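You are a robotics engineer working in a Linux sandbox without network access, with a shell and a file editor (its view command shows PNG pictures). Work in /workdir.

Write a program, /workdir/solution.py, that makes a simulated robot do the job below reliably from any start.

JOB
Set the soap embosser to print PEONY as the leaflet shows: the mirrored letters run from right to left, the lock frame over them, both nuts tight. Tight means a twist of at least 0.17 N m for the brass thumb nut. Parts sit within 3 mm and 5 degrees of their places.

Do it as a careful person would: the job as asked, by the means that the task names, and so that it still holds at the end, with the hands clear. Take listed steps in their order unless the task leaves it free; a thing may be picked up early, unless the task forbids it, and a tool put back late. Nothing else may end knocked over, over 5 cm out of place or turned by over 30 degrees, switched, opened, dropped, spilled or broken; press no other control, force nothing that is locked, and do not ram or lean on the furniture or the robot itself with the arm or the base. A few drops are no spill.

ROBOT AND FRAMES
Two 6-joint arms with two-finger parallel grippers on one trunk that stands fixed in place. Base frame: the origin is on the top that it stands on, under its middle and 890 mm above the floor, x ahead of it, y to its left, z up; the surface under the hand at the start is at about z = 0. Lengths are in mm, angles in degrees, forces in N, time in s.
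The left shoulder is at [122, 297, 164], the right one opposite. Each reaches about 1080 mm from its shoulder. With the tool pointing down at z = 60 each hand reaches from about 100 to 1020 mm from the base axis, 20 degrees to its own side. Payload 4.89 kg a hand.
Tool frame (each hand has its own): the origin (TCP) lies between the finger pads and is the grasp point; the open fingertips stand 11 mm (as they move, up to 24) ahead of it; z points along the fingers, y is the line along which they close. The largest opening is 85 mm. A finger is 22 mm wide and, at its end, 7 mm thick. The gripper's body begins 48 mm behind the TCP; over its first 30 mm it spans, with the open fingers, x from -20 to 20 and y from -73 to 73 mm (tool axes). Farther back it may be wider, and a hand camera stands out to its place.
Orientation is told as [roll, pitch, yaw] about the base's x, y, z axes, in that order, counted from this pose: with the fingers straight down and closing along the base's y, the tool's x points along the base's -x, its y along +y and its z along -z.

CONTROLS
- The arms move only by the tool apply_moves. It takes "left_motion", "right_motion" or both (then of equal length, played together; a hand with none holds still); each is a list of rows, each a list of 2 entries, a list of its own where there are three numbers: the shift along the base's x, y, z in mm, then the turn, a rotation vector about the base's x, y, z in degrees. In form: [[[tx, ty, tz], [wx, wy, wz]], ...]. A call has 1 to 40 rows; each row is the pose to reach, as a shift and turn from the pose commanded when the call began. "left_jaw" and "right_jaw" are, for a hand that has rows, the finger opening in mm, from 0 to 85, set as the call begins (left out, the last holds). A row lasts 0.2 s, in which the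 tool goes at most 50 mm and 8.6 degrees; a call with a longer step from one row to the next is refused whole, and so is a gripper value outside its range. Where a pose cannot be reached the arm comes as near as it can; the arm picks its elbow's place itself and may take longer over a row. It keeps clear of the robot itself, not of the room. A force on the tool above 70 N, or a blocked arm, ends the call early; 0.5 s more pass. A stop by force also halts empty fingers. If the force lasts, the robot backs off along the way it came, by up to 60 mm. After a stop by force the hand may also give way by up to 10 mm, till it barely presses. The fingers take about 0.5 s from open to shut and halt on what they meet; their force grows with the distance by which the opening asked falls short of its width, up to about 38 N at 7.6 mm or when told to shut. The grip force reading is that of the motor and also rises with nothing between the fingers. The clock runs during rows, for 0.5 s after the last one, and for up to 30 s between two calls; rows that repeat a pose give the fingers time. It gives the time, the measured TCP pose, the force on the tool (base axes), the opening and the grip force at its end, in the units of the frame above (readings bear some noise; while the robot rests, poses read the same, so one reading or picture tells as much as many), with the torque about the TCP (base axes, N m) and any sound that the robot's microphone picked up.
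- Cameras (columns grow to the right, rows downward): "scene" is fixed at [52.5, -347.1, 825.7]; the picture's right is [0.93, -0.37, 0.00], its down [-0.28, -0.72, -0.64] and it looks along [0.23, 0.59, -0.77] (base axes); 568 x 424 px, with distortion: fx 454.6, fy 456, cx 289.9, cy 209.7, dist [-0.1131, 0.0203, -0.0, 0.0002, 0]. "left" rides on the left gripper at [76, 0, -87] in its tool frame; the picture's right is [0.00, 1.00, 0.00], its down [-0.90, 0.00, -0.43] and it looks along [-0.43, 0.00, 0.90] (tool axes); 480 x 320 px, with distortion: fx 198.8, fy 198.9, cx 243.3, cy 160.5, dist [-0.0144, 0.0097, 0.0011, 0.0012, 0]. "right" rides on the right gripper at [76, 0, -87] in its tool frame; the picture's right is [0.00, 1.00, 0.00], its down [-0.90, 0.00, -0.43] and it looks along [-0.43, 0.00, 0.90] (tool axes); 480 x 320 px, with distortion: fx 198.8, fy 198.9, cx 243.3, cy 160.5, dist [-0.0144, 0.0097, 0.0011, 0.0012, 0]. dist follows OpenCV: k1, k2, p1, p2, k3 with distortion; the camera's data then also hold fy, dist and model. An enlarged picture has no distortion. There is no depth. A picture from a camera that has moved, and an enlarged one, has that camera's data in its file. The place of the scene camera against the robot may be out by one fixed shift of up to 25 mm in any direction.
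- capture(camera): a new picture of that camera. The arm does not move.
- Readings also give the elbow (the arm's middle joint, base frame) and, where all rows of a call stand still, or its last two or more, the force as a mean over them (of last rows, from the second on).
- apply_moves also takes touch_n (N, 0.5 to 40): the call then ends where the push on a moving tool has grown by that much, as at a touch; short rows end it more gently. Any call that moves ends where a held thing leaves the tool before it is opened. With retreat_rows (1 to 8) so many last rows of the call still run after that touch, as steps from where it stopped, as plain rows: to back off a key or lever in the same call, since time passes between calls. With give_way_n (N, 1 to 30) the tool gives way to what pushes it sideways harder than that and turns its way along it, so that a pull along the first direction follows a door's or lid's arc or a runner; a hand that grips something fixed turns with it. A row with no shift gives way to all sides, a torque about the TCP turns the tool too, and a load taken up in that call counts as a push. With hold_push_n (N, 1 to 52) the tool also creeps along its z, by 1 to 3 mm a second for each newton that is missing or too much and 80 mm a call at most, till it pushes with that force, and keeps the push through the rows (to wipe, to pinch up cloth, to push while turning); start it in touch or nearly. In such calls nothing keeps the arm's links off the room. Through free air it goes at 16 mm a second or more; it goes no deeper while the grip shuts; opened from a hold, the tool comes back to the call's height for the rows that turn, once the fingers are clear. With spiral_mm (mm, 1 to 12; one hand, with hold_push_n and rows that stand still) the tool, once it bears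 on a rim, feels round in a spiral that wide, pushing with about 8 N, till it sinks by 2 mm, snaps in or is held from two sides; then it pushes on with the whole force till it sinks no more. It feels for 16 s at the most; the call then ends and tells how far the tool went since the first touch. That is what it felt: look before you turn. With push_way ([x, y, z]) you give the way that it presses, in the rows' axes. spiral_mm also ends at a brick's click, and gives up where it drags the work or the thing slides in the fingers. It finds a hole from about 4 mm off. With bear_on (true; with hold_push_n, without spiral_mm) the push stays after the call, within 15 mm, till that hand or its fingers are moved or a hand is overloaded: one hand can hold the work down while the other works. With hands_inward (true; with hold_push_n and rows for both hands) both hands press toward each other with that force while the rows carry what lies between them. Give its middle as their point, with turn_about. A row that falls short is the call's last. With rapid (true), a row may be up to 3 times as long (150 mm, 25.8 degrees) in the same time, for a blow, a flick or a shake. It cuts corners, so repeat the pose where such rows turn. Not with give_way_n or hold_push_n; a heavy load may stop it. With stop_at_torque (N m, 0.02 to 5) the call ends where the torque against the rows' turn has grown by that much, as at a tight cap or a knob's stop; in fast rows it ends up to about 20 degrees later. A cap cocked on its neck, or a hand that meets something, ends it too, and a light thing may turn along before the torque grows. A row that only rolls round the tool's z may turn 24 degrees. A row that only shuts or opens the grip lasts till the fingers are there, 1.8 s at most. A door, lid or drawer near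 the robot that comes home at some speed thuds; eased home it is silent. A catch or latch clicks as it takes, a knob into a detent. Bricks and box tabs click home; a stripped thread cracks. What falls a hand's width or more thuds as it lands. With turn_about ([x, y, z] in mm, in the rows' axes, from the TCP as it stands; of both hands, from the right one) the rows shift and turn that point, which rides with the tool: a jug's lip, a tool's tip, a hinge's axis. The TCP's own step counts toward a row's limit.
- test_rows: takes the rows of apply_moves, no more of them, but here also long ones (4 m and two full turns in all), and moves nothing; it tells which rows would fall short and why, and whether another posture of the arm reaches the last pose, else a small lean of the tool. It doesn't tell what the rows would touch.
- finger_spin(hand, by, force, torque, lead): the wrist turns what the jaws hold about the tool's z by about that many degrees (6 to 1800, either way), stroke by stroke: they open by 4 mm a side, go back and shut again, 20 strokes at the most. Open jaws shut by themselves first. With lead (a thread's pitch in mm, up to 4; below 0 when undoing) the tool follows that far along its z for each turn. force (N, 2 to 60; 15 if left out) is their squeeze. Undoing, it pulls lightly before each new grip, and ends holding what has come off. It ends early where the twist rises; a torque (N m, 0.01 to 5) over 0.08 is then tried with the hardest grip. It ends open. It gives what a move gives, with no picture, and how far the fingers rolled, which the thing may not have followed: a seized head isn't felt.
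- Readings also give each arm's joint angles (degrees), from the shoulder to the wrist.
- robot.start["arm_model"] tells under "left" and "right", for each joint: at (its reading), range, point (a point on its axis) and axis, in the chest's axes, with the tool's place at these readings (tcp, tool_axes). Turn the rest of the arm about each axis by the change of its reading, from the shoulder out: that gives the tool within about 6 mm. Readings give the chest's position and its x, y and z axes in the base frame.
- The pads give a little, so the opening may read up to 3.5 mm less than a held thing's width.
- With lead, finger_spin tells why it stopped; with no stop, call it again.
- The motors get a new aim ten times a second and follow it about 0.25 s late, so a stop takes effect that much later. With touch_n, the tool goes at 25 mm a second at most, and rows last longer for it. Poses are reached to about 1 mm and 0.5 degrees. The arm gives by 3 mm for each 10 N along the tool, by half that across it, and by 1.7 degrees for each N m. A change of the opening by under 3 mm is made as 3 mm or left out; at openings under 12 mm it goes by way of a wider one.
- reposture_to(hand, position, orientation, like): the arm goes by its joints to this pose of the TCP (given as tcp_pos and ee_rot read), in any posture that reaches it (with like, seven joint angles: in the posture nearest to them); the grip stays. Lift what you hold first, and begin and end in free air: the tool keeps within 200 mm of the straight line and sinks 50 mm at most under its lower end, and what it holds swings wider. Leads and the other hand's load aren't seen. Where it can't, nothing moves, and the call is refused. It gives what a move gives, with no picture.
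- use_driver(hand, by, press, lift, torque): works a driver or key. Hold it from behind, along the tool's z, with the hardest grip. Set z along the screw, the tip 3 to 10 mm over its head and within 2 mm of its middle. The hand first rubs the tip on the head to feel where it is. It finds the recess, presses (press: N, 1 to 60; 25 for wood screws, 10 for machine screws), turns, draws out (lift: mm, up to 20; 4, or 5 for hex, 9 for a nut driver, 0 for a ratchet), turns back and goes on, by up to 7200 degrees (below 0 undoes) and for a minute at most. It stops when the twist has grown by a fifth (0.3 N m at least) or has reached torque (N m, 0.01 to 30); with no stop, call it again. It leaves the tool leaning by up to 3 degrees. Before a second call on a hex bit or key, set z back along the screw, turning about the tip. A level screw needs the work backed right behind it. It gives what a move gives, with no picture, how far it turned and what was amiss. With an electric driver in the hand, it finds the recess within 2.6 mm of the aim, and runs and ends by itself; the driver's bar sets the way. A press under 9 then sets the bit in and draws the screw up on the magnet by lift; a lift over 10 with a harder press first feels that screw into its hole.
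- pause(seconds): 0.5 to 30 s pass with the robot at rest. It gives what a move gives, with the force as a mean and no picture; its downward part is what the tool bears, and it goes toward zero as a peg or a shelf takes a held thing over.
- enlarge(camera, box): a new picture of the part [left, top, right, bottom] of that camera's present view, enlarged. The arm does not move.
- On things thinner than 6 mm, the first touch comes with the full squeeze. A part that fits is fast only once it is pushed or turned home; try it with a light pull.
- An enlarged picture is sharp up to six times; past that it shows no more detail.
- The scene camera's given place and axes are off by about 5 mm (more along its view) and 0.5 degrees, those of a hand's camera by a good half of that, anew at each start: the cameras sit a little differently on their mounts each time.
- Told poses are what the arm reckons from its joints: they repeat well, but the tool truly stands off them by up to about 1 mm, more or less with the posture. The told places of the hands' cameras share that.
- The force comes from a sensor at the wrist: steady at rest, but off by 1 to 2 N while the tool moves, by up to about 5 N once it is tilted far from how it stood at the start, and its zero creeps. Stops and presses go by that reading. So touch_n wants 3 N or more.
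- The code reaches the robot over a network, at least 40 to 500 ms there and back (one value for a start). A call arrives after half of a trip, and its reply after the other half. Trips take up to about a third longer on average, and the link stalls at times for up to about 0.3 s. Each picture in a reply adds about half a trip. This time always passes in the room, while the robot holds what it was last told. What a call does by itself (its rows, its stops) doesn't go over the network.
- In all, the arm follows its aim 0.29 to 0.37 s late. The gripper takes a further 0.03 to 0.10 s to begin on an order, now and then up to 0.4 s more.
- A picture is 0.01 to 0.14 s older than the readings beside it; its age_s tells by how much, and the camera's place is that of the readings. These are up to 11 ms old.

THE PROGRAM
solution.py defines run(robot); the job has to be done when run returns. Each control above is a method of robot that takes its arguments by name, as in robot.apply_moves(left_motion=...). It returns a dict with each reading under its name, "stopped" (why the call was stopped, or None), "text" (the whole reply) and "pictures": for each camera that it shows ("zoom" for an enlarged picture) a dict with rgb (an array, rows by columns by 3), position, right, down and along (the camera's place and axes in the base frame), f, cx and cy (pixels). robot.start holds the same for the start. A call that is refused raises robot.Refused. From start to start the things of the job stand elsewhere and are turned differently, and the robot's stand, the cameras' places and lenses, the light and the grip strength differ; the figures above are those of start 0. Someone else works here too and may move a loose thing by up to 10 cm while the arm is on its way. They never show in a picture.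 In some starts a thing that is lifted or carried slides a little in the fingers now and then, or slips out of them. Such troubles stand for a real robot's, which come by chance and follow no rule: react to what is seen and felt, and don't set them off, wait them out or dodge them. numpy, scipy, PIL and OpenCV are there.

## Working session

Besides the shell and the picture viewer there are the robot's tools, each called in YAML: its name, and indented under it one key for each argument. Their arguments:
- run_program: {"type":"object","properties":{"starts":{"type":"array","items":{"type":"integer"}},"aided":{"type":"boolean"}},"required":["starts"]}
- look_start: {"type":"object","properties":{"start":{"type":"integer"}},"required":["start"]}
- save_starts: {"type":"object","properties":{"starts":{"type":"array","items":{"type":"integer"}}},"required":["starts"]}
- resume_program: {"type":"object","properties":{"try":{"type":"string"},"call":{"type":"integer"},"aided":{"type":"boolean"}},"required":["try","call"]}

Start 0 reads:
t: 0.0
left_tcp_pos: [491.9, 487.0, 255.5]
left_ee_rot: [0.0, 0.1, 0.0]
left_force: [0.0, 0.0, 0.0]
left_wrist_torque: [0.0, 0.0, 0.0]
left_finger_gap: 85.2
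left_gripper_force: 0.0
left_joint angles: [-26.7, -8.9, 0.0, 111.6, 102.6, 90.0, -26.7]
left_elbow: [4.3, 383.9, 584.2]
right_tcp_pos: [387.0, 36.1, 328.5]
right_ee_rot: [0.0, 0.0, 0.0]
right_force: [0.0, 0.0, 0.0]
right_wrist_torque: [0.0, 0.0, 0.0]
right_finger_gap: 85.2
right_gripper_force: 0.0
right_joint angles: [40.5, 7.2, 0.0, 85.1, 92.3, 90.0, 40.6]
right_elbow: [96.0, -380.0, 585.9]
chest position: [0.3, -0.0, 163.9]
chest axes: [[1.0, -0.0002, 0.0], [0.0002, 1.0, 0.0], [0.0, 0.0, 1.0]]
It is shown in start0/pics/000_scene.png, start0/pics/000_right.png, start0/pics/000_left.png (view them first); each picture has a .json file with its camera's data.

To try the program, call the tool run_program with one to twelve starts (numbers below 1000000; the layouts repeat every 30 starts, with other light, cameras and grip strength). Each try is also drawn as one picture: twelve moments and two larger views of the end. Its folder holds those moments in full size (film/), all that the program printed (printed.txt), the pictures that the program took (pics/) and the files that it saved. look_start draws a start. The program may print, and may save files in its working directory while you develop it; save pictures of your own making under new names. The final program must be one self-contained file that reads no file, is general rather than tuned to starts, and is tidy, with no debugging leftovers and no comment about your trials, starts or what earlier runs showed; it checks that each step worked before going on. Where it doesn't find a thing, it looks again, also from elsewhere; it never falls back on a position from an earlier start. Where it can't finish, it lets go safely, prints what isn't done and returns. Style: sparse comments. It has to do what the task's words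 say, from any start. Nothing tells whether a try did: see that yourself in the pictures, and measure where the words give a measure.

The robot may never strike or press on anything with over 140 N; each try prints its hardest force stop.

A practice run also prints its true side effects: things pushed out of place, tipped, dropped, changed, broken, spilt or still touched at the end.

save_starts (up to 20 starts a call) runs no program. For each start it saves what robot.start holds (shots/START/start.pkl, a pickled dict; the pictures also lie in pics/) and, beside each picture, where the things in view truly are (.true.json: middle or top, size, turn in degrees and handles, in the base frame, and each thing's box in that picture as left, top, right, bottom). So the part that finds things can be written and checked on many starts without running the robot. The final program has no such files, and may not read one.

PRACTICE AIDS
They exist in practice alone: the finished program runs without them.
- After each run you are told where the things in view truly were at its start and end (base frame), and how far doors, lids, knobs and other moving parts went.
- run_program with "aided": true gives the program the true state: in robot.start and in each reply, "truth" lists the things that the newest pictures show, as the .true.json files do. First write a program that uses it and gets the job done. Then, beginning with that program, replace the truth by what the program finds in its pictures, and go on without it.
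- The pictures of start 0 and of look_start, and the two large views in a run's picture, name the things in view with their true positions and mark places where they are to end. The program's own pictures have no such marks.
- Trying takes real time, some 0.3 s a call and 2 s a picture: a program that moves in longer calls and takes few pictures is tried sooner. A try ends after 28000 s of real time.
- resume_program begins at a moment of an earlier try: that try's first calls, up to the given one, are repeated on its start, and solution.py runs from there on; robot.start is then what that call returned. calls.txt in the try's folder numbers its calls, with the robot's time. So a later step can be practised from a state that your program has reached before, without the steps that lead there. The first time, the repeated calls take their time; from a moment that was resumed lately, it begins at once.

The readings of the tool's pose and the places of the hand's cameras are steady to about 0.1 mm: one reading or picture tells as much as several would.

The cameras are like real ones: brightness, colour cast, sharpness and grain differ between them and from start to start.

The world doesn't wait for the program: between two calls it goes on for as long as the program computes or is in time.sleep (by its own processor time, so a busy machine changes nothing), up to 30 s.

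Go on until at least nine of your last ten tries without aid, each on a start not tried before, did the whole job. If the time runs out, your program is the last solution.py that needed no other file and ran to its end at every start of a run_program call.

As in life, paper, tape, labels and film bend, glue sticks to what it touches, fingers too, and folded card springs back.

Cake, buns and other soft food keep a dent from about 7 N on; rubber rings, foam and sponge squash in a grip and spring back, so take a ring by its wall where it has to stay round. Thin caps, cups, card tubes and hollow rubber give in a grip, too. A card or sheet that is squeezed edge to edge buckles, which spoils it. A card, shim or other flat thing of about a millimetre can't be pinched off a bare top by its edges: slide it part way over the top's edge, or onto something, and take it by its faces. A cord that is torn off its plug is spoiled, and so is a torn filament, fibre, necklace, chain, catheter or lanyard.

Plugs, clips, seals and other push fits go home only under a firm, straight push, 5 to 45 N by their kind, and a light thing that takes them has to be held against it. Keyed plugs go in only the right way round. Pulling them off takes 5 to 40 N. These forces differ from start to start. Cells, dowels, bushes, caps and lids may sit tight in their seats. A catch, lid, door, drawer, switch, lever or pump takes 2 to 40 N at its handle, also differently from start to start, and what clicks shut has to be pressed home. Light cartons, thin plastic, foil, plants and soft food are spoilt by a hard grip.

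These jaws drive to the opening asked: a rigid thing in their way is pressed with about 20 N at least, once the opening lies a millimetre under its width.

```bash
cd /workdir; ls -laR . | head -50; cat start0/pics/*.json; nproc; free -g; python3 -V; pip list 2>/dev/null | head -50
```

```text
.:
total 16
drwxr-xr-x  4 agent agent 4096 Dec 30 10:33 .
drwxr-xr-x 22 root  root  4096 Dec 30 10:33 ..
drwxr-xr-x  2 agent agent 4096 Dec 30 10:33 pics
drwxr-xr-x  3 agent agent 4096 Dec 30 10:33 start0

./pics:
total 8
drwxr-xr-x 2 agent agent 4096 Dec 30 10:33 .
drwxr-xr-x 4 agent agent 4096 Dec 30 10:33 ..

./start0:
total 12
drwxr-xr-x 3 agent agent 4096 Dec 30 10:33 .
drwxr-xr-x 4 agent agent 4096 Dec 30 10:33 ..
drwxr-xr-x 2 agent agent 4096 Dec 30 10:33 pics

./start0/pics:
total 812
drwxr-xr-x 2 agent agent   4096 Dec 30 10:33 .
drwxr-xr-x 3 agent agent   4096 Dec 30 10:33 ..
-rw-r--r-- 1 agent agent    269 Jan  1  1970 000_left.json
-rw-r--r-- 1 agent agent 195300 Jan  1  1970 000_left.png
-rw-r--r-- 1 agent agent    270 Jan  1  1970 000_right.json
-rw-r--r-- 1 agent agent 245544 Jan  1  1970 000_right.png
-rw-r--r-- 1 agent agent    271 Jan  1  1970 000_scene.json
-rw-r--r-- 1 agent agent 365994 Jan  1  1970 000_scene.png
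{"position": [416.6, 486.6, 344.1], "right": [0.0007, 1.0, -0.001], "down": [0.9033, -0.0002, 0.429], "along": [0.429, -0.0012, -0.9033], "f": 198.8, "cx": 243.3, "cy": 160.5, "fy": 198.9, "dist": [-0.0144, 0.0097, 0.0011, 0.0012, 0], "model": "radial", "age_s": 0.023}{"position": [311.5, 36.4, 414.6], "right": [0.0005, 1.0, -0.0003], "down": [0.9026, -0.0004, 0.4303], "along": [0.4303, -0.0005, -0.9026], "f": 198.8, "cx": 243.3, "cy": 160.5, "fy": 198.9, "dist": [-0.0144, 0.0097, 0.0011, 0.0012, 0], "model": "radial", "age_s": 0.04}{"position": [52.5, -347.1, 825.7], "right": [0.9309, -0.3652, 0.0], "down": [-0.2811, -0.7166, -0.6383], "along": [0.2331, 0.5942, -0.7698], "f": 454.6, "cx": 289.9, "cy": 209.7, "fy": 456.0, "dist": [-0.1131, 0.0203, -0.0, 0.0002, 0], "model": "radial", "age_s": 0.075}2
               total        used        free      shared  buff/cache   available
Mem:               3           0           3           0           0           3
Swap:              0           0           0
Python 3.13.15
```

View /workdir/start0/pics/000_scene.png

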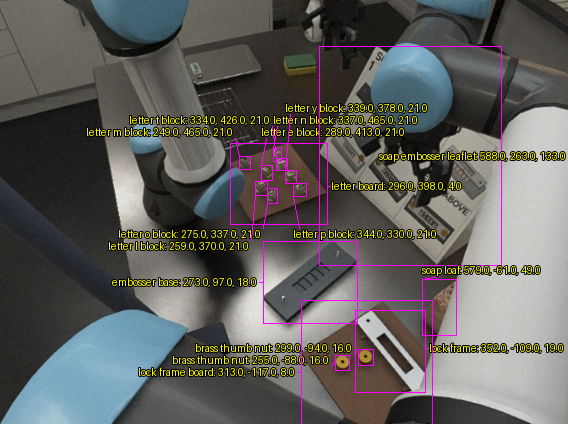

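View /workdir/start0/pics/000_right.png

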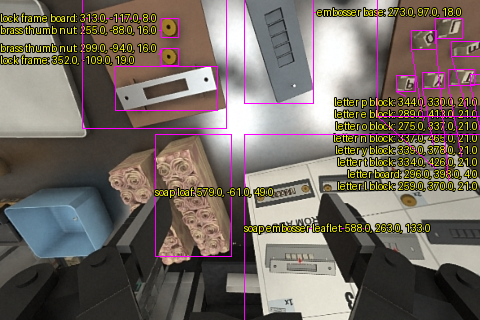

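View /workdir/start0/pics/000_left.png

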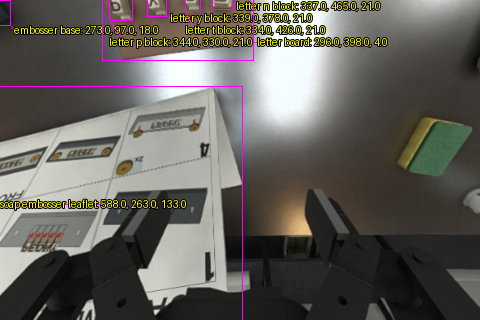

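save_starts:
  starts: [0,1,2,3,4,5,6,7,8,9,10,11,12,13,14,15,16,17,18,19]

```text
shots/0: start.pkl, pics/000_scene.true.json, pics/000_right.true.json, pics/000_left.true.json
shots/1: start.pkl, pics/000_scene.true.json, pics/000_right.true.json, pics/000_left.true.json
shots/2: start.pkl, pics/000_scene.true.json, pics/000_right.true.json, pics/000_left.true.json
shots/3: start.pkl, pics/000_scene.true.json, pics/000_right.true.json, pics/000_left.true.json
shots/4: start.pkl, pics/000_scene.true.json, pics/000_right.true.json, pics/000_left.true.json
shots/5: start.pkl, pics/000_scene.true.json, pics/000_right.true.json, pics/000_left.true.json
shots/6: start.pkl, pics/000_scene.true.json, pics/000_right.true.json, pics/000_left.true.json
shots/7: start.pkl, pics/000_scene.true.json, pics/000_right.true.json, pics/000_left.true.json
shots/8: start.pkl, pics/000_scene.true.json, pics/000_right.true.json, pics/000_left.true.json
shots/9: start.pkl, pics/000_scene.true.json, pics/000_right.true.json, pics/000_left.true.json
shots/10: start.pkl, pics/000_scene.true.json, pics/000_right.true.json, pics/000_left.true.json
shots/11: start.pkl, pics/000_scene.true.json, pics/000_right.true.json, pics/000_left.true.json
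shots/12: start.pkl, pics/000_scene.true.json, pics/000_right.true.json, pics/000_left.true.json
shots/13: start.pkl, pics/000_scene.true.json, pics/000_right.true.json, pics/000_left.true.json
shots/14: start.pkl, pics/000_scene.true.json, pics/000_right.true.json, pics/000_left.true.json
shots/15: start.pkl, pics/000_scene.true.json, pics/000_right.true.json, pics/000_left.true.json
shots/16: start.pkl, pics/000_scene.true.json, pics/000_right.true.json, pics/000_left.true.json
shots/17: start.pkl, pics/000_scene.true.json, pics/000_right.true.json, pics/000_left.true.json
shots/18: start.pkl, pics/000_scene.true.json, pics/000_right.true.json, pics/000_left.true.json
shots/19: start.pkl, pics/000_scene.true.json, pics/000_right.true.json, pics/000_left.true.json
```

look_start:
  start: 1

```text
t: 0.0
left_tcp_pos: [629.3, 180.1, 286.9]
left_ee_rot: [0.0, 0.0, -0.1]
left_force: [0.0, 0.0, 0.0]
left_wrist_torque: [0.0, 0.0, 0.0]
left_finger_gap: 85.3
left_gripper_force: 0.1
left_joint angles: [10.3, 15.5, 0.0, 81.0, 96.5, 90.0, 10.3]
left_elbow: [170.9, 393.2, 574.1]
right_tcp_pos: [534.2, -335.9, 322.2]
right_ee_rot: [0.0, 0.0, 0.0]
right_force: [0.0, 0.0, 0.0]
right_wrist_torque: [0.0, 0.0, 0.0]
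right_finger_gap: 85.3
right_gripper_force: 0.1
right_joint angles: [-6.1, -3.9, 0.0, 97.4, 93.5, 90.0, -6.1]
right_elbow: [32.0, -410.0, 588.0]
chest position: [-0.0, 0.0, 164.0]
chest axes: [[1.0, -0.0002, 0.0], [0.0002, 1.0, 0.0], [0.0, 0.0, 1.0]]
pictures: runs/002_start1/pics/000_scene.png, runs/002_start1/pics/000_right.png, runs/002_start1/pics/000_left.png
```

```bash
cd /workdir; cat shots/0/pics/000_scene.true.json; echo; python3 -c "
import pickle
d=pickle.load(open('shots/0/start.pkl','rb'))
for k,v in d.items():
    if k=='pictures':
        for c,p in v.items(): print(c,{a:(b.shape if a=='rgb' else b) for a,b in p.items()})
    else: print(k,repr(v))
"; python3 -c "import cv2,scipy,numpy,PIL;print(cv2.__version__,scipy.__version__,numpy.__version__,PIL.__version__)"; python3 -c "import matplotlib"; python3 -c "import sklearn"; python3 -c "import torch"; fc-list | head
```

```text
{"time_s": 0.0, "things": [{"name": "embosser base", "centre": [273.0, 97.0, 18.0], "size": [200.0, 70.0, 36.0], "yaw": -159.0, "tilt": 0, "foot_top_z": [0.0, 36.0], "box": [263, 241, 357, 323]}, {"name": "letter p block", "centre": [344.0, 330.0, 21.0], "size": [14.0, 26.0, 27.0], "yaw": -86.0, "tilt": 0, "foot_top_z": [8.0, 35.0], "box": [293, 183, 306, 196]}, {"name": "letter e block", "centre": [289.0, 413.0, 21.0], "size": [14.0, 26.0, 27.0], "yaw": 25.0, "tilt": 0, "foot_top_z": [8.0, 35.0], "box": [261, 165, 272, 180]}, {"name": "letter o block", "centre": [275.0, 337.0, 21.0], "size": [14.0, 26.0, 27.0], "yaw": -45.0, "tilt": 0, "foot_top_z": [8.0, 35.0], "box": [267, 188, 277, 203]}, {"name": "letter n block", "centre": [337.0, 465.0, 21.0], "size": [14.0, 26.0, 27.0], "yaw": 176.0, "tilt": 0, "foot_top_z": [8.0, 35.0], "box": [273, 148, 281, 161]}, {"name": "letter y block",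 "centre": [339.0, 378.0, 21.0], "size": [14.0, 26.0, 27.0], "yaw": -82.0, "tilt": 0, "foot_top_z": [8.0, 35.0], "box": [285, 170, 296, 183]}, {"name": "lock frame", "centre": [352.0, -109.0, 19.0], "size": [184.0, 40.0, 8.0], "yaw": -78.0, "tilt": 0, "foot_top_z": [15.0, 23.0], "box": [355, 310, 425, 392]}, {"name": "brass thumb nut", "centre": [255.0, -88.0, 16.0], "size": [25.0, 25.0, 15.0], "yaw": -78.0, "tilt": 0, "foot_top_z": [8.0, 23.0], "box": [335, 355, 349, 370]}, {"name": "brass thumb nut", "centre": [299.0, -94.0, 16.0], "size": [25.0, 25.0, 15.0], "yaw": -155.0, "tilt": 0, "foot_top_z": [8.0, 23.0], "box": [358, 349, 373, 365]}, {"name": "letter t block", "centre": [334.0, 426.0, 21.0], "size": [14.0, 26.0, 27.0], "yaw": -88.0, "tilt": 0, "foot_top_z": [8.0, 35.0], "box": [276, 158, 287, 170]}, {"name": "soap embosser leaflet", "centre": [588.0, 263.0, 133.0], "size": [420.0, 193.0, 265.0], "yaw": -77.0, "tilt": 0, "foot_top_z": [0.0, 265.0], "box": [319, 46, 501, 265]}, {"name": "letter board", "centre": [296.0, 398.0, 4.0], "size": [200.0, 200.0, 8.0], "yaw": -84.0, "tilt": 0, "foot_top_z": [0.0, 8.0], "box": [230, 143, 327, 224]}, {"name": "letter m block", "centre": [249.0, 465.0, 21.0], "size": [14.0, 26.0, 27.0], "yaw": -81.0, "tilt": 0, "foot_top_z": [8.0, 35.0], "box": [239, 156, 250, 169]}, {"name": "letter l block", "centre": [259.0, 370.0, 21.0], "size": [14.0, 26.0, 27.0], "yaw": -82.0, "tilt": 0, "foot_top_z": [8.0, 35.0], "box": [255, 181, 267, 195]}, {"name": "soap loaf", "centre": [579.0, -61.0, 49.0], "size": [256.0, 63.0, 98.0], "yaw": 14.0, "tilt": 0, "foot_top_z": [0.0, 98.0], "box": [422, 279, 456, 335]}, {"name": "lock frame board", "centre": [313.0, -117.0, 8.0], "size": [200.0, 200.0, 15.0], "yaw": -78.0, "tilt": 0, "foot_top_z": [0.0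, 15.0], "box": [301, 300, 432, 436]}]}
stopped None
text 't: 0.0\nleft_tcp_pos: [491.9, 487.0, 255.5]\nleft_ee_rot: [0.0, 0.1, 0.0]\nleft_force: [0.0, 0.0, 0.0]\nleft_wrist_torque: [0.0, 0.0, 0.0]\nleft_finger_gap: 85.2\nleft_gripper_force: 0.0\nleft_joint angles: [-26.7, -8.9, 0.0, 111.6, 102.6, 90.0, -26.7]\nleft_elbow: [4.3, 383.9, 584.2]\nright_tcp_pos: [387.0, 36.1, 328.5]\nright_ee_rot: [0.0, 0.0, 0.0]\nright_force: [0.0, 0.0, 0.0]\nright_wrist_torque: [0.0, 0.0, 0.0]\nright_finger_gap: 85.2\nright_gripper_force: 0.0\nright_joint angles: [40.5, 7.2, 0.0, 85.1, 92.3, 90.0, 40.6]\nright_elbow: [96.0, -380.0, 585.9]\nchest position: [0.3, -0.0, 163.9]\nchest axes: [[1.0, -0.0002, 0.0], [0.0002, 1.0, 0.0], [0.0, 0.0, 1.0]]'
t 0.0
left_tcp_pos [491.9, 487.0, 255.5]
left_ee_rot [0.0, 0.1, 0.0]
left_force [0.0, 0.0, 0.0]
left_wrist_torque [0.0, 0.0, 0.0]
left_finger_gap 85.2
left_gripper_force 0.0
left_joint angles [-26.7, -8.9, 0.0, 111.6, 102.6, 90.0, -26.7]
left_elbow [4.3, 383.9, 584.2]
right_tcp_pos [387.0, 36.1, 328.5]
right_ee_rot [0.0, 0.0, 0.0]
right_force [0.0, 0.0, 0.0]
right_wrist_torque [0.0, 0.0, 0.0]
right_finger_gap 85.2
right_gripper_force 0.0
right_joint angles [40.5, 7.2, 0.0, 85.1, 92.3, 90.0, 40.6]
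right_elbow [96.0, -380.0, 585.9]
chest position [0.3, -0.0, 163.9]
chest axes [[1.0, -0.0002, 0.0], [0.0002, 1.0, 0.0], [0.0, 0.0, 1.0]]
scene {'position': array([  52.5, -347.1,  825.7]), 'right': array([ 0.9309, -0.3652,  0.    ]), 'down': array([-0.2811, -0.7166, -0.6383]), 'along': array([ 0.2331,  0.5942, -0.7698]), 'f': 454.6, 'cx': 289.9, 'cy': 209.7, 'fy': 456.0, 'dist': array([-0.1131,  0.0203, -0.    ,  0.0002,  0.    ]), 'model': 'radial', 'age_s': 0.075, 'rgb': (424, 568, 3)}
right {'position': array([311.5,  36.4, 414.6]), 'right': array([ 5.e-04,  1.e+00, -3.e-04]), 'down': array([ 9.026e-01, -4.000e-04,  4.303e-01]), 'along': array([ 4.303e-01, -5.000e-04, -9.026e-01]), 'f': 198.8, 'cx': 243.3, 'cy': 160.5, 'fy': 198.9, 'dist': array([-0.0144,  0.0097,  0.0011,  0.0012,  0.    ]), 'model': 'radial', 'age_s': 0.04, 'rgb': (320, 480, 3)}
left {'position': array([416.6, 486.6, 344.1]), 'right': array([ 7.e-04,  1.e+00, -1.e-03]), 'down': array([ 9.033e-01, -2.000e-04,  4.290e-01]), 'along': array([ 0.429 , -0.0012, -0.9033]), 'f': 198.8, 'cx': 243.3, 'cy': 160.5, 'fy': 198.9, 'dist': array([-0.0144,  0.0097,  0.0011,  0.0012,  0.    ]), 'model': 'radial', 'age_s': 0.023, 'rgb': (320, 480, 3)}
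arm_model {'left': {'at': [-26.68, -8.94, 0.0, 111.64, 102.62, 90.0, -26.7], 'range': [[-170.0, 170.0], [-95.0, 112.0], [0.0, 0.0], [2.0, 164.0], [-66.0, 273.0], [-170.0, 170.0], [-175.0, 175.0]], 'point': [[60.0, 420.0, 0.0], [122.0, 296.7, 0.0], [122.0, 296.7, 0.0], [4.2, 384.1, 419.9], [345.9, 555.8, 333.7], [402.9, 442.3, 333.7], [492.1, 487.1, 233.5]], 'axis': [[0.0, 0.0, -1.0], [-0.4489, 0.8936, 0.0], [0.0, 0.0, 0.0], [-0.4489, 0.8936, 0.0], [0.4489, -0.8936, 0.0], [0.8936, 0.4489, -0.0015], [0.0014, 0.0006, 1.0]], 'slides': [False, False, False, False, False, False, False], 'tcp': [491.9, 487.1, 91.5], 'tool_axes': [[-1.0, 0.0004, 0.0014], [0.0004, 1.0, -0.0006], [-0.0014, -0.0006, -1.0]]}, 'right': {'at': [40.55, 7.18, 0.0, 85.06, 92.25, 89.99, 40.56], 'range': [[-170.0, 170.0], [-95.0, 112.0], [0.0, 0.0], [2.0, 164.0], [-66.0, 273.0], [-170.0, 170.0], [-175.0, 175.0]], 'point': [[60.0, -420.0, 0.0], [-29.7, -315.1, 0.0], [-29.7, -315.1, 0.0], [95.8, -380.2, 421.7], [393.4, -125.5, 406.4], [310.9, -29.0, 406.4], [386.9, 36.0, 306.4]], 'axis': [[0.0, 0.0, 1.0], [-0.6501, 0.7599, 0.0], [0.0, 0.0, 0.0], [-0.6501, 0.7599, 0.0], [0.6501, -0.7599, 0.0], [-0.7599, -0.6501, -0.0003], [0.0001, 0.0003, -1.0]], 'slides': [False, False, False, False, False, False, False], 'tcp': [386.9, 36.0, 164.4], 'tool_axes': [[-1.0, 0.0002, -0.0001], [0.0002, 1.0, 0.0003], [0.0001, 0.0003, -1.0]]}}
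4.12.0 1.16.1 2.3.5 12.3.0Traceback (most recent call last):
  File "<string>", line 1, in <module>
    import matplotlib
ModuleNotFoundError: No module named 'matplotlib'
Traceback (most recent call last):
  File "<string>", line 1, in <module>
    import sklearn
ModuleNotFoundError: No module named 'sklearn'
Traceback (most recent call last):
  File "<string>", line 1, in <module>
    import torch
ModuleNotFoundError: No module named 'torch'
bash: fc-list: command not found
```

save_starts:
  starts: [20,21,22,23,24,25,26,27,28,29]

```text
shots/20: start.pkl, pics/000_scene.true.json, pics/000_right.true.json, pics/000_left.true.json
shots/21: start.pkl, pics/000_scene.true.json, pics/000_right.true.json, pics/000_left.true.json
shots/22: start.pkl, pics/000_scene.true.json, pics/000_right.true.json, pics/000_left.true.json
shots/23: start.pkl, pics/000_scene.true.json, pics/000_right.true.json, pics/000_left.true.json
shots/24: start.pkl, pics/000_scene.true.json, pics/000_right.true.json, pics/000_left.true.json
shots/25: start.pkl, pics/000_scene.true.json, pics/000_right.true.json, pics/000_left.true.json
shots/26: start.pkl, pics/000_scene.true.json, pics/000_right.true.json, pics/000_left.true.json
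shots/27: start.pkl, pics/000_scene.true.json, pics/000_right.true.json, pics/000_left.true.json
shots/28: start.pkl, pics/000_scene.true.json, pics/000_right.true.json, pics/000_left.true.json
shots/29: start.pkl, pics/000_scene.true.json, pics/000_right.true.json, pics/000_left.true.json
```

View /workdir/runs/002_start1/pics/000_scene.png

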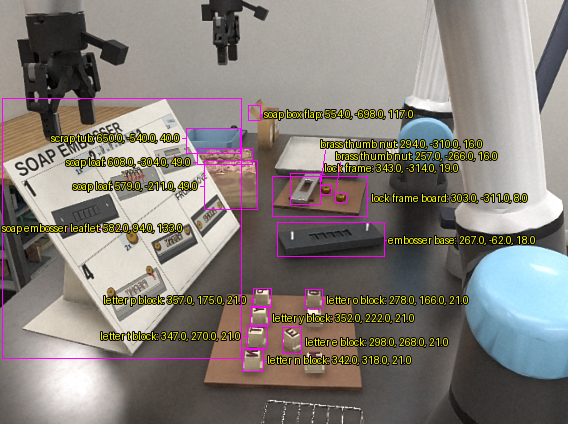

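```bash
cd /workdir; cat > lay.py <<'E'
import json,pickle,sys,numpy as np
def truth(s):
    T={}
    for c in ['scene','right','left']:
        for t in json.load(open(f'shots/{s}/pics/000_{c}.true.json'))['things']:
            T[(t['name'],tuple(t['centre']))]=t
    return list(T.values())
if __name__=='__main__':
  for s in range(30):
    d=pickle.load(open(f'shots/{s}/start.pkl','rb'))
    T=truth(s)
    print('==',s,'L',d['left_tcp_pos'],d['left_ee_rot'],'R',d['right_tcp_pos'],d['right_ee_rot'],'cam',d['pictures']['scene']['position'],d['pictures']['scene']['rgb'].shape,d['pictures']['left']['rgb'].shape,d['pictures']['left']['f'],d['chest position'])
    print('   ',' | '.join(f"{t['name'].replace('letter ','').replace(' block','')} {t['centre'][0]:.0f},{t['centre'][1]:.0f},{t['centre'][2]:.0f} y{t['yaw']:.0f}" for t in sorted(T,key=lambda t:t['name'])))
E
python3 lay.py
```

```text
== 0 L [491.9, 487.0, 255.5] [0.0, 0.1, 0.0] R [387.0, 36.1, 328.5] [0.0, 0.0, 0.0] cam [  52.5 -347.1  825.7] (424, 568, 3) (320, 480, 3) 198.8 [0.3, -0.0, 163.9]
    brass thumb nut 255,-88,16 y-78 | brass thumb nut 299,-94,16 y-155 | embosser base 273,97,18 y-159 | board 296,398,4 y-84 | e 289,413,21 y25 | l 259,370,21 y-82 | m 249,465,21 y-81 | n 337,465,21 y176 | o 275,337,21 y-45 | p 344,330,21 y-86 | t 334,426,21 y-88 | y 339,378,21 y-82 | lock frame 352,-109,19 y-78 | lock frame board 313,-117,8 y-78 | soap embosser leaflet 588,263,133 y-77 | soap loaf 579,-61,49 y14
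== 1 L [629.3, 180.1, 286.9] [0.0, 0.0, -0.1] R [534.2, -335.9, 322.2] [0.0, 0.0, 0.0] cam [238.5 795.8 448.3] (424, 568, 3) (320, 480, 3) 198.8 [-0.0, 0.0, 164.0]Traceback (most recent call last):
  File "/workdir/lay.py", line 13, in <module>
    print('   ',' | '.join(f"{t['name'].replace('letter ','').replace(' block','')} {t['centre'][0]:.0f},{t['centre'][1]:.0f},{t['centre'][2]:.0f} y{t['yaw']:.0f}" for t in sorted(T,key=lambda t:t['name'])))
                ~~~~~~~~~~^^^^^^^^^^^^^^^^^^^^^^^^^^^^^^^^^^^^^^^^^^^^^^^^^^^^^^^^^^^^^^^^^^^^^^^^^^^^^^^^^^^^^^^^^^^^^^^^^^^^^^^^^^^^^^^^^^^^^^^^^^^^^^^^^^^^^^^^^^^^^^^^^^^^^^^^^^^^^^^^^^^^^^^^^^^^^^^^^^^^
  File "/workdir/lay.py", line 13, in <genexpr>
    print('   ',' | '.join(f"{t['name'].replace('letter ','').replace(' block','')} {t['centre'][0]:.0f},{t['centre'][1]:.0f},{t['centre'][2]:.0f} y{t['yaw']:.0f}" for t in sorted(T,key=lambda t:t['name'])))
                                                                                                                                                     ~^^^^^^^
KeyError: 'yaw'
```

```bash
cd /workdir; python3 -c "
import pickle,cv2,numpy as np
for g in range(3):
  ims=[]
  for s in range(g*10,g*10+10):
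    d=pickle.load(open(f'shots/{s}/start.pkl','rb'))
    im=cv2.resize(d['pictures']['scene']['rgb'],(480,360))[:,:,::-1].copy()
    cv2.putText(im,str(s),(5,25),0,1,(0,255,255),2)
    ims.append(im)
  ims+= [ims[0]*0]*2
  cv2.imwrite(f'/tmp/sc{g}.png',np.vstack([np.hstack(ims[i*4:i*4+4]) for i in range(3)]))
"
```

```text
(no output)
```

```bash
cd /workdir; sed -i "s/y{t\['yaw'\]:.0f}/y{t.get('yaw',999):.0f}/" lay.py; python3 lay.py | sed 's/brass thumb //g; s/soap embosser //g; s/embosser //g'
```

```text
== 0 L [491.9, 487.0, 255.5] [0.0, 0.1, 0.0] R [387.0, 36.1, 328.5] [0.0, 0.0, 0.0] cam [  52.5 -347.1  825.7] (424, 568, 3) (320, 480, 3) 198.8 [0.3, -0.0, 163.9]
    nut 255,-88,16 y-78 | nut 299,-94,16 y-155 | base 273,97,18 y-159 | board 296,398,4 y-84 | e 289,413,21 y25 | l 259,370,21 y-82 | m 249,465,21 y-81 | n 337,465,21 y176 | o 275,337,21 y-45 | p 344,330,21 y-86 | t 334,426,21 y-88 | y 339,378,21 y-82 | lock frame 352,-109,19 y-78 | lock frame board 313,-117,8 y-78 | leaflet 588,263,133 y-77 | soap loaf 579,-61,49 y14
== 1 L [629.3, 180.1, 286.9] [0.0, 0.0, -0.1] R [534.2, -335.9, 322.2] [0.0, 0.0, 0.0] cam [238.5 795.8 448.3] (424, 568, 3) (320, 480, 3) 198.8 [-0.0, 0.0, 164.0]
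    nut 257,-266,16 y-95 | nut 294,-310,16 y-107 | base 267,-62,18 y23 | e 298,268,21 y49 | n 342,318,21 y-81 | o 278,166,21 y-86 | p 357,175,21 y-86 | t 347,270,21 y-88 | y 352,222,21 y-82 | lock frame 343,-314,19 y-95 | lock frame board 303,-311,8 y-95 | scrap tub 650,-540,40 y-87 | soap box flap 554,-698,117 y999 | leaflet 582,94,133 y-97 | soap loaf 608,-304,49 y14 | soap loaf 579,-211,49 y14
== 2 L [499.4, 256.1, 324.6] [0.0, 0.0, -0.1] R [536.6, -162.4, 338.3] [0.0, -0.1, 0.1] cam [ 59.4 656.9 664. ] (424, 568, 3) (320, 480, 3) 198.8 [-0.0, -0.2, 163.9]
    nut 257,-217,16 y-88 | nut 275,-312,16 y-117 | base 354,12,18 y84 | board 301,299,4 y-87 | e 297,347,21 y-28 | l 262,273,21 y-85 | m 257,369,21 y-84 | n 337,373,21 y-84 | o 305,238,21 y28 | p 344,229,21 y-89 | t 339,325,21 y-91 | y 342,277,21 y-85 | lock frame 348,-254,19 y-88 | leaflet 532,200,133 y-86 | soap loaf 579,-161,49 y14 | soap loaf 608,-254,49 y14
== 3 L [557.8, 220.3, 281.5] [0.0, 0.0, 0.0] R [566.6, -312.0, 301.3] [-0.1, -0.1, 0.0] cam [  8.3  17.1 977.8] (424, 568, 3) (320, 480, 3) 198.8 [0.0, -0.1, 164.2]
    nut 295,-294,16 y-149 | nut 294,-365,16 y-140 | base 268,-15,18 y-33 | board 305,195,4 y-90 | e 302,272,21 y156 | m 265,267,21 y-87 | n 345,267,21 y-87 | o 265,123,21 y-92 | p 364,125,21 y-64 | t 345,219,21 y-94 | y 305,125,21 y176 | lock frame 351,-356,19 y-91 | lock frame board 311,-355,8 y-91 | leaflet 585,68,133 y-87 | soap loaf 579,-261,49 y14 | soap loaf 608,-354,49 y14
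== 4 L [557.1, 65.6, 340.5] [-0.1, 0.2, 0.0] R [638.6, -465.5, 280.8] [0.0, 0.0, -0.1] cam [  31.2   82.  1040.3] (424, 568, 3) (320, 480, 3) 198.8 [-0.0, -0.0, 164.0]
    nut 280,-243,16 y-80 | nut 246,-383,16 y135 | base 278,-41,18 y82 | e 309,187,21 y-19 | n 277,269,21 y-74 | o 273,178,21 y-93 | p 315,265,21 y-174 | y 353,225,21 y-89 | lock frame 345,-314,19 y-90 | rubber stamp 620,-690,36 y-90 | scrap tub 650,-540,40 y-87 | soap box flap 554,-698,117 y999 | soap crumb 631,-515,6 y70 | soap crumb 620,-545,6 y150 | leaflet 572,113,133 y-96 | soap loaf 608,-304,49 y14
== 5 L [608.0, 457.2, 306.6] [0.0, 0.0, 0.0] R [557.6, -58.9, 269.2] [0.1, 0.0, 0.0] cam [-445.9 -543.5  980. ] (424, 568, 3) (320, 480, 3) 198.8 [-0.0, 0.1, 164.0]
    nut 262,-231,16 y-95 | base 311,97,18 y-95 | board 309,339,4 y-88 | e 268,362,21 y-92 | n 328,411,21 y-142 | o 271,266,21 y-90 | p 351,268,21 y-90 | t 348,364,21 y-92 | y 360,312,21 y-10 | lock frame 355,-199,19 y-95 | lock frame board 315,-196,8 y-95 | leaflet 576,226,133 y-95 | soap loaf 579,-111,49 y14 | soap loaf 608,-204,49 y14 | sponge 550,780,16 y999
== 6 L [503.6, 247.8, 268.7] [0.0, 0.0, 0.0] R [527.7, -188.5, 349.7] [0.1, 0.0, 0.1] cam [ 29.  723.3 613.7] (424, 568, 3) (320, 480, 3) 198.8 [-0.0, -0.0, 164.0]
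    nut 276,-205,16 y-27 | nut 321,-321,16 y-169 | base 290,40,18 y-80 | board 304,294,4 y-82 | e 292,370,21 y-15 | l 268,265,21 y-80 | m 254,360,21 y-79 | n 333,371,21 y-79 | o 275,217,21 y-84 | p 354,229,21 y-84 | t 340,324,21 y-86 | y 349,291,21 y96 | lock frame 362,-252,19 y-85 | leaflet 555,173,133 y-92 | soap loaf 579,-161,49 y14 | soap loaf 608,-254,49 y14
== 7 L [556.3, 73.0, 334.6] [0.0, 0.0, 0.0] R [605.0, -335.3, 259.6] [0.0, 0.0, 0.0] cam [155.3 628.6 631.3] (424, 568, 3) (320, 480, 3) 198.8 [0.1, 0.0, 164.1]
    nut 245,-325,16 y5 | nut 261,-394,16 y-20 | base 269,-48,18 y-154 | e 278,201,21 y-88 | n 361,273,21 y-132 | o 263,134,21 y99 | p 333,169,21 y19 | t 345,219,21 y-94 | y 316,275,21 y140 | lock frame 314,-344,19 y-87 | lock frame board 274,-346,8 y-87 | scrap tub 650,-590,40 y-87 | soap crumb 620,-595,6 y150 | leaflet 585,42,133 y-95 | soap loaf 608,-354,49 y14 | soap loaf 579,-261,49 y14
== 8 L [507.8, 236.8, 350.9] [-0.1, 0.0, 0.0] R [546.2, -128.5, 339.0] [0.0, 0.0, 0.0] cam [-18.1 640.5 609.5] (424, 568, 3) (320, 480, 3) 198.8 [-0.1, 0.0, 164.1]
    nut 287,-177,16 y-122 | nut 276,-295,16 y-34 | base 295,55,18 y110 | board 316,291,4 y-96 | e 314,256,21 y-15 | l 274,272,21 y-94 | n 297,313,21 y102 | o 249,228,21 y119 | p 349,216,21 y-98 | t 358,311,21 y-100 | y 354,264,21 y-94 | lock frame 357,-230,19 y-91 | lock frame board 317,-230,8 y-91 | leaflet 565,150,133 y-90 | soap loaf 579,-161,49 y14 | soap loaf 608,-254,49 y14
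== 9 L [544.0, 282.5, 325.8] [0.0, 0.0, -0.1] R [536.3, -164.2, 256.8] [0.1, -0.1, 0.0] cam [-342.6 -437.3 1153.3] (424, 568, 3) (320, 480, 3) 198.8 [-0.3, -0.1, 164.0]
    nut 265,-329,16 y-114 | base 256,40,18 y-105 | board 301,303,4 y-88 | e 297,316,21 y2 | l 262,277,21 y-86 | n 250,338,21 y-174 | o 264,229,21 y-90 | p 344,232,21 y-90 | t 340,328,21 y-92 | y 359,295,21 y-118 | lock frame 361,-258,19 y-87 | lock frame board 321,-260,8 y-87 | scrap tub 650,-490,40 y-87 | leaflet 574,176,133 y-99 | soap loaf 579,-161,49 y14 | soap loaf 608,-254,49 y14
== 10 L [640.7, 315.7, 309.3] [0.0, 0.0, 0.0] R [625.4, -270.5, 285.0] [0.0, 0.0, 0.0] cam [  36.3  -18.2 1023. ] (424, 568, 3) (320, 480, 3) 198.8 [0.2, 0.1, 164.0]
    nut 256,-226,16 y-90 | nut 256,-287,16 y119 | base 263,21,18 y-127 | e 297,267,21 y-97 | n 300,341,21 y-4 | o 250,219,21 y-93 | p 308,228,21 y25 | y 346,273,21 y-56 | lock frame 346,-267,19 y-90 | scrap tub 650,-490,40 y-87 | soap box flap 554,-648,117 y999 | soap crumb 631,-465,6 y70 | soap crumb 620,-495,6 y150 | leaflet 567,168,133 y-84 | soap loaf 608,-254,49 y14 | soap loaf 579,-161,49 y14
== 11 L [494.9, 518.4, 321.9] [0.0, 0.0, 0.0] R [383.6, 61.1, 352.5] [0.0, 0.0, 0.0] cam [  35.8  313.1 1033. ] (424, 568, 3) (320, 480, 3) 198.8 [-0.2, 0.1, 163.9]
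    nut 259,-82,16 y77 | nut 290,-153,16 y-95 | base 273,184,18 y173 | board 305,395,4 y-90 | e 265,419,21 y-94 | l 265,371,21 y-88 | m 265,467,21 y-87 | n 345,467,21 y-87 | o 265,323,21 y-92 | p 337,331,21 y75 | t 345,419,21 y-94 | y 356,379,21 y-121 | lock frame 354,-144,19 y-86 | lock frame board 314,-147,8 y-86 | leaflet 551,294,133 y-90 | soap loaf 579,-61,49 y14
== 12 L [564.8, 413.6, 339.9] [0.0, 0.0, 0.0] R [640.6, -241.6, 310.4] [0.0, 0.0, 0.0] cam [  4.3 699.4 695.6] (424, 568, 3) (320, 480, 3) 198.8 [-0.1, -0.1, 164.0]
    base 257,42,18 y10 | board 309,297,4 y-95 | e 285,313,21 y-39 | m 276,373,21 y-92 | n 316,375,21 y104 | o 262,229,21 y-97 | p 342,222,21 y-97 | t 351,317,21 y-99 | y 358,282,21 y84 | lock frame 360,-232,19 y-95 | lock frame board 320,-229,8 y-95 | scrap tub 650,-490,40 y-87 | soap crumb 620,-495,6 y150 | leaflet 561,158,133 y-87 | soap loaf 608,-254,49 y14 | soap loaf 579,-161,49 y14
== 13 L [466.6, 86.9, 346.9] [0.1, 0.1, 0.0] R [604.8, -373.2, 319.1] [-0.1, 0.0, 0.0] cam [ 66.6  49.1 983.3] (424, 568, 3) (320, 480, 3) 198.8 [-0.1, 0.1, 163.8]
    nut 306,-282,16 y162 | nut 264,-355,16 y42 | base 284,-66,18 y60 | board 316,198,4 y-96 | e 314,229,21 y-155 | l 274,178,21 y-94 | n 363,266,21 y-93 | o 270,130,21 y-98 | p 349,122,21 y-98 | t 359,218,21 y-100 | y 312,174,21 y142 | lock frame 359,-357,19 y-95 | scrap tub 650,-590,40 y-87 | leaflet 562,61,133 y-87 | soap loaf 608,-354,49 y14 | soap loaf 579,-261,49 y14
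== 14 L [549.0, 111.8, 283.7] [0.0, 0.0, 0.0] R [490.4, -418.9, 279.2] [0.0, 0.0, 0.0] cam [ 37.5 -94.2 983.3] (424, 568, 3) (320, 480, 3) 198.8 [0.1, 0.1, 164.0]
    nut 277,-300,16 y-175 | nut 260,-356,16 y-73 | base 298,-130,18 y-174 | e 272,224,21 y-90 | n 336,271,21 y162 | o 278,129,21 y-88 | p 358,134,21 y-88 | t 352,229,21 y-90 | y 311,162,21 y-179 | lock frame 331,-338,19 y-83 | lock frame board 292,-344,8 y-83 | scrap tub 650,-590,40 y-87 | soap box flap 555,-748,117 y999 | leaflet 548,38,133 y-86 | soap loaf 608,-354,49 y14 | soap loaf 579,-261,49 y14
== 15 L [599.4, 203.3, 284.0] [-0.1, 0.0, 0.0] R [564.8, -288.4, 350.6] [0.0, 0.0, 0.0] cam [  44.6 -119.1 1002.4] (424, 568, 3) (320, 480, 3) 198.8 [0.1, -0.1, 163.7]
    nut 301,-216,16 y100 | nut 276,-314,16 y137 | base 345,-12,18 y-107 | board 305,295,4 y-90 | e 258,310,21 y-143 | n 362,275,21 y-68 | o 265,223,21 y-92 | p 302,351,21 y-21 | t 345,319,21 y-94 | y 307,228,21 y130 | lock frame 355,-261,19 y-100 | lock frame board 315,-254,8 y-100 | scrap tub 650,-490,40 y-87 | leaflet 573,165,133 y-94 | soap loaf 608,-254,49 y14 | soap loaf 579,-161,49 y14
== 16 L [611.9, 248.3, 304.6] [0.0, 0.0, 0.0] R [686.9, -420.8, 250.3] [0.0, 0.0, 0.0] cam [101.4 693.3 683.4] (424, 568, 3) (320, 480, 3) 198.8 [-0.1, 0.1, 164.1]
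    nut 260,-275,16 y-15 | nut 250,-357,16 y-90 | base 298,9,18 y120 | e 251,276,21 y-90 | n 299,248,21 y-175 | o 274,192,21 y-153 | p 349,216,21 y34 | y 293,300,21 y-155 | lock frame 340,-317,19 y-90 | rubber stamp 620,-690,36 y-90 | scrap tub 650,-540,40 y-87 | soap crumb 631,-515,6 y70 | soap crumb 620,-545,6 y150 | leaflet 578,92,133 y-98 | soap loaf 608,-304,49 y14 | soap loaf 579,-211,49 y14
== 17 L [501.0, 253.0, 335.1] [0.0, 0.1, 0.0] R [530.4, -182.1, 346.5] [0.0, 0.0, 0.0] cam [ 80.3 -86.2 987. ] (424, 568, 3) (320, 480, 3) 198.8 [0.0, 0.0, 164.0]
    nut 259,-213,16 y-83 | nut 306,-306,16 y-126 | base 269,2,18 y-110 | board 301,293,4 y-94 | e 263,320,21 y-98 | l 259,272,21 y-92 | n 346,362,21 y-91 | o 256,224,21 y-96 | p 335,218,21 y-96 | t 343,314,21 y-98 | y 341,254,21 y35 | lock frame 354,-241,19 y-83 | lock frame board 314,-246,8 y-83 | leaflet 554,170,133 y-86 | soap loaf 579,-161,49 y14 | soap loaf 608,-254,49 y14
== 18 L [526.8, 192.9, 324.8] [0.0, 0.0, 0.0] R [600.2, -303.5, 282.9] [0.1, 0.0, -0.1] cam [  35.8 -793.6  348.1] (424, 568, 3) (320, 480, 3) 198.8 [0.1, 0.0, 164.0]
    nut 289,-249,16 y-91 | nut 266,-338,16 y-92 | base 304,-1,18 y37 | board 305,245,4 y-90 | e 280,253,21 y-104 | n 345,317,21 y-87 | o 299,171,21 y-174 | p 345,173,21 y-92 | t 345,269,21 y-94 | y 345,221,21 y-88 | lock frame 358,-302,19 y-92 | scrap tub 650,-540,40 y-87 | soap crumb 620,-545,6 y150 | leaflet 568,138,133 y-84 | soap loaf 608,-304,49 y14 | soap loaf 579,-211,49 y14
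== 19 L [558.7, 45.4, 273.6] [-0.1, 0.0, -0.1] R [504.1, -437.5, 338.1] [0.0, 0.1, 0.0] cam [ 61.7 608.3 652.8] (424, 568, 3) (320, 480, 3) 198.8 [-0.0, -0.1, 163.9]
    nut 263,-279,16 y-82 | nut 271,-412,16 y83 | base 288,-79,18 y-156 | board 308,186,4 y-89 | e 341,249,21 y-170 | n 307,217,21 y-21 | o 354,129,21 y-99 | p 303,142,21 y-169 | t 348,210,21 y-93 | y 348,162,21 y-87 | lock frame 353,-352,19 y-94 | scrap tub 650,-590,40 y-87 | soap box flap 555,-748,117 y999 | leaflet 583,51,133 y-99 | soap loaf 608,-354,49 y14 | soap loaf 579,-261,49 y14
== 20 L [512.3, 228.8, 342.6] [0.0, 0.0, 0.0] R [558.2, -272.5, 351.6] [0.0, 0.0, 0.0] cam [181.1 715.9 579.1] (424, 568, 3) (320, 480, 3) 198.8 [0.1, 0.0, 163.9]
    nut 256,-216,16 y-90 | nut 256,-296,16 y-90 | base 300,18,18 y161 | board 308,295,4 y-99 | e 298,251,21 y175 | l 265,277,21 y-97 | n 362,265,21 y-93 | o 257,230,21 y-101 | p 336,217,21 y-101 | t 352,312,21 y-103 | y 277,322,21 y-45 | lock frame 346,-256,19 y-90 | scrap tub 650,-490,40 y-87 | leaflet 562,183,133 y-93 | soap loaf 608,-254,49 y14 | soap loaf 579,-161,49 y14
== 21 L [532.0, 177.0, 267.6] [-0.1, 0.0, -0.1] R [597.6, -288.9, 288.1] [0.1, -0.1, 0.0] cam [ 117.1 -702.8  637.9] (424, 568, 3) (320, 480, 3) 198.8 [-0.1, -0.0, 163.9]
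    nut 300,-192,16 y-4 | nut 264,-335,16 y71 | base 246,-29,18 y-27 | e 304,235,21 y-1 | n 264,326,21 y56 | o 260,216,21 y-91 | p 340,218,21 y-91 | t 338,314,21 y-93 | y 354,262,21 y27 | lock frame 360,-268,19 y-90 | scrap tub 650,-490,40 y-87 | soap crumb 631,-465,6 y70 | soap crumb 675,-510,6 y110 | leaflet 584,147,133 y-83 | soap loaf 608,-254,49 y14 | soap loaf 579,-161,49 y14
== 22 L [553.0, 94.5, 316.1] [0.0, 0.0, 0.0] R [654.1, -390.6, 262.6] [-0.1, 0.0, 0.0] cam [ 47.2  22.5 992.4] (424, 568, 3) (320, 480, 3) 198.8 [0.1, -0.1, 164.1]
    nut 272,-296,16 y-97 | nut 261,-413,16 y72 | base 295,-52,18 y-117 | e 308,232,21 y-37 | n 341,272,21 y140 | o 271,126,21 y-94 | p 351,123,21 y-94 | t 355,218,21 y-96 | y 353,170,21 y-90 | lock frame 357,-346,19 y-97 | scrap tub 650,-590,40 y-87 | soap crumb 631,-565,6 y70 | soap crumb 620,-595,6 y150 | leaflet 571,88,133 y-83 | soap loaf 608,-354,49 y14 | soap loaf 579,-261,49 y14
== 23 L [494.2, 265.9, 298.4] [0.0, -0.1, -0.1] R [655.1, -212.8, 281.3] [0.0, 0.0, 0.0] cam [ 43.3  57.1 981.7] (424, 568, 3) (320, 480, 3) 198.8 [0.0, -0.1, 164.0]
    nut 255,-218,16 y51 | nut 305,-270,16 y172 | base 261,15,18 y4 | board 305,295,4 y-90 | e 278,325,21 y16 | l 265,271,21 y-88 | m 265,367,21 y-87 | n 345,367,21 y-87 | o 248,236,21 y61 | p 345,223,21 y-92 | t 345,319,21 y-94 | y 311,259,21 y-115 | lock frame 357,-227,19 y-85 | leaflet 528,139,133 y-87 | soap loaf 608,-254,49 y14 | soap loaf 579,-161,49 y14
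== 24 L [572.3, 402.6, 257.1] [-0.1, 0.0, 0.0] R [559.3, -44.9, 290.4] [0.2, 0.0, -0.1] cam [ 71.1 765.5 649.9] (424, 568, 3) (320, 480, 3) 198.8 [0.2, -0.1, 164.0]
    nut 246,-169,16 y-83 | nut 270,-207,16 y5 | base 259,49,18 y-127 | board 300,347,4 y-97 | e 263,375,21 y-101 | l 258,328,21 y-95 | m 269,423,21 y-94 | n 299,385,21 y-1 | o 253,280,21 y-99 | p 298,321,21 y4 | t 343,366,21 y-101 | y 337,319,21 y-95 | lock frame 340,-198,19 y-83 | leaflet 547,178,133 y-90 | soap loaf 579,-111,49 y14 | soap loaf 608,-204,49 y14
== 25 L [556.7, 67.2, 337.3] [-0.1, 0.1, 0.0] R [504.3, -360.7, 269.3] [0.0, 0.0, 0.0] cam [  18.4 -659.8  655.7] (424, 568, 3) (320, 480, 3) 198.8 [-0.1, 0.0, 163.9]
    nut 295,-286,16 y51 | nut 258,-373,16 y4 | drying tray 330,-650,11 y-90 | base 306,-130,18 y160 | e 331,185,21 y95 | n 350,267,21 y-90 | o 296,123,21 y6 | p 260,130,21 y180 | t 347,219,21 y-97 | y 334,137,21 y-155 | lock frame 356,-315,19 y-91 | lock frame board 316,-314,8 y-91 | scrap tub 650,-590,40 y-87 | leaflet 558,109,133 y-86 | soap loaf 608,-354,49 y14 | soap loaf 579,-261,49 y14
== 26 L [223.6, 911.2, 301.2] [0.0, 0.0, 0.1] R [474.4, 13.8, 327.2] [0.1, 0.0, -0.1] cam [ -11.6 -269.6  989.7] (424, 568, 3) (320, 480, 3) 198.8 [-0.1, 0.2, 164.0]
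    nut 273,-80,16 y-134 | base 251,120,18 y41 | e 342,465,21 y-176 | n 313,467,21 y-176 | o 289,329,21 y-27 | p 250,316,21 y54 | y 303,421,21 y-170 | lock frame 332,-154,19 y-89 | lock frame board 292,-154,8 y-89 | leaflet 562,248,133 y-82 | soap loaf 579,-61,49 y14 | soap loaf 608,-154,49 y14 | sponge 550,830,16 y999 | wire drying rack 254,656,11 y-89
== 27 L [551.0, 108.5, 266.3] [0.0, -0.1, 0.0] R [491.5, -402.1, 330.1] [-0.1, -0.1, 0.0] cam [ 61.4  25.8 996.4] (424, 568, 3) (320, 480, 3) 198.8 [0.2, -0.1, 163.9]
    nut 279,-297,16 y-55 | nut 257,-423,16 y-36 | base 270,-50,18 y-43 | board 296,193,4 y-87 | e 274,222,21 y57 | l 257,167,21 y-85 | n 322,267,21 y-151 | o 260,119,21 y-89 | p 339,124,21 y-89 | t 334,219,21 y-91 | y 351,164,21 y-112 | lock frame 337,-365,19 y-91 | lock frame board 297,-364,8 y-91 | leaflet 560,80,133 y-91 | soap loaf 608,-354,49 y14 | soap loaf 579,-261,49 y14
== 28 L [517.8, 216.2, 341.6] [0.0, 0.0, -0.1] R [654.0, -252.6, 270.5] [0.0, 0.0, 0.1] cam [ 45.  182.6 989.1] (424, 568, 3) (320, 480, 3) 198.8 [-0.1, 0.0, 163.9]
    nut 254,-205,16 y-92 | nut 254,-306,16 y-170 | base 262,-41,18 y148 | board 297,286,4 y-92 | e 258,311,21 y-96 | n 339,357,21 y-89 | o 255,215,21 y-94 | p 300,269,21 y-110 | t 338,309,21 y-96 | y 342,249,21 y160 | lock frame 343,-248,19 y-92 | scrap tub 650,-490,40 y-87 | soap crumb 620,-495,6 y150 | leaflet 584,127,133 y-90 | soap loaf 608,-254,49 y14 | soap loaf 579,-161,49 y14
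== 29 L [546.2, 128.4, 259.5] [0.0, 0.0, 0.0] R [486.3, -280.0, 352.7] [0.0, 0.0, 0.0] cam [  36.1 -710.9  677.1] (424, 568, 3) (320, 480, 3) 198.8 [0.2, 0.2, 164.2]
    nut 263,-308,16 y-91 | nut 261,-388,16 y-91 | base 309,-48,18 y-127 | board 298,198,4 y-86 | e 294,213,21 y43 | l 259,171,21 y-84 | n 332,272,21 y-83 | o 295,124,21 y-29 | p 362,122,21 y-14 | t 336,224,21 y-90 | y 339,177,21 y-84 | lock frame 352,-350,19 y-91 | lock frame board 312,-349,8 y-91 | leaflet 556,49,133 y-90 | soap loaf 579,-261,49 y14 | soap loaf 608,-354,49 y14
```

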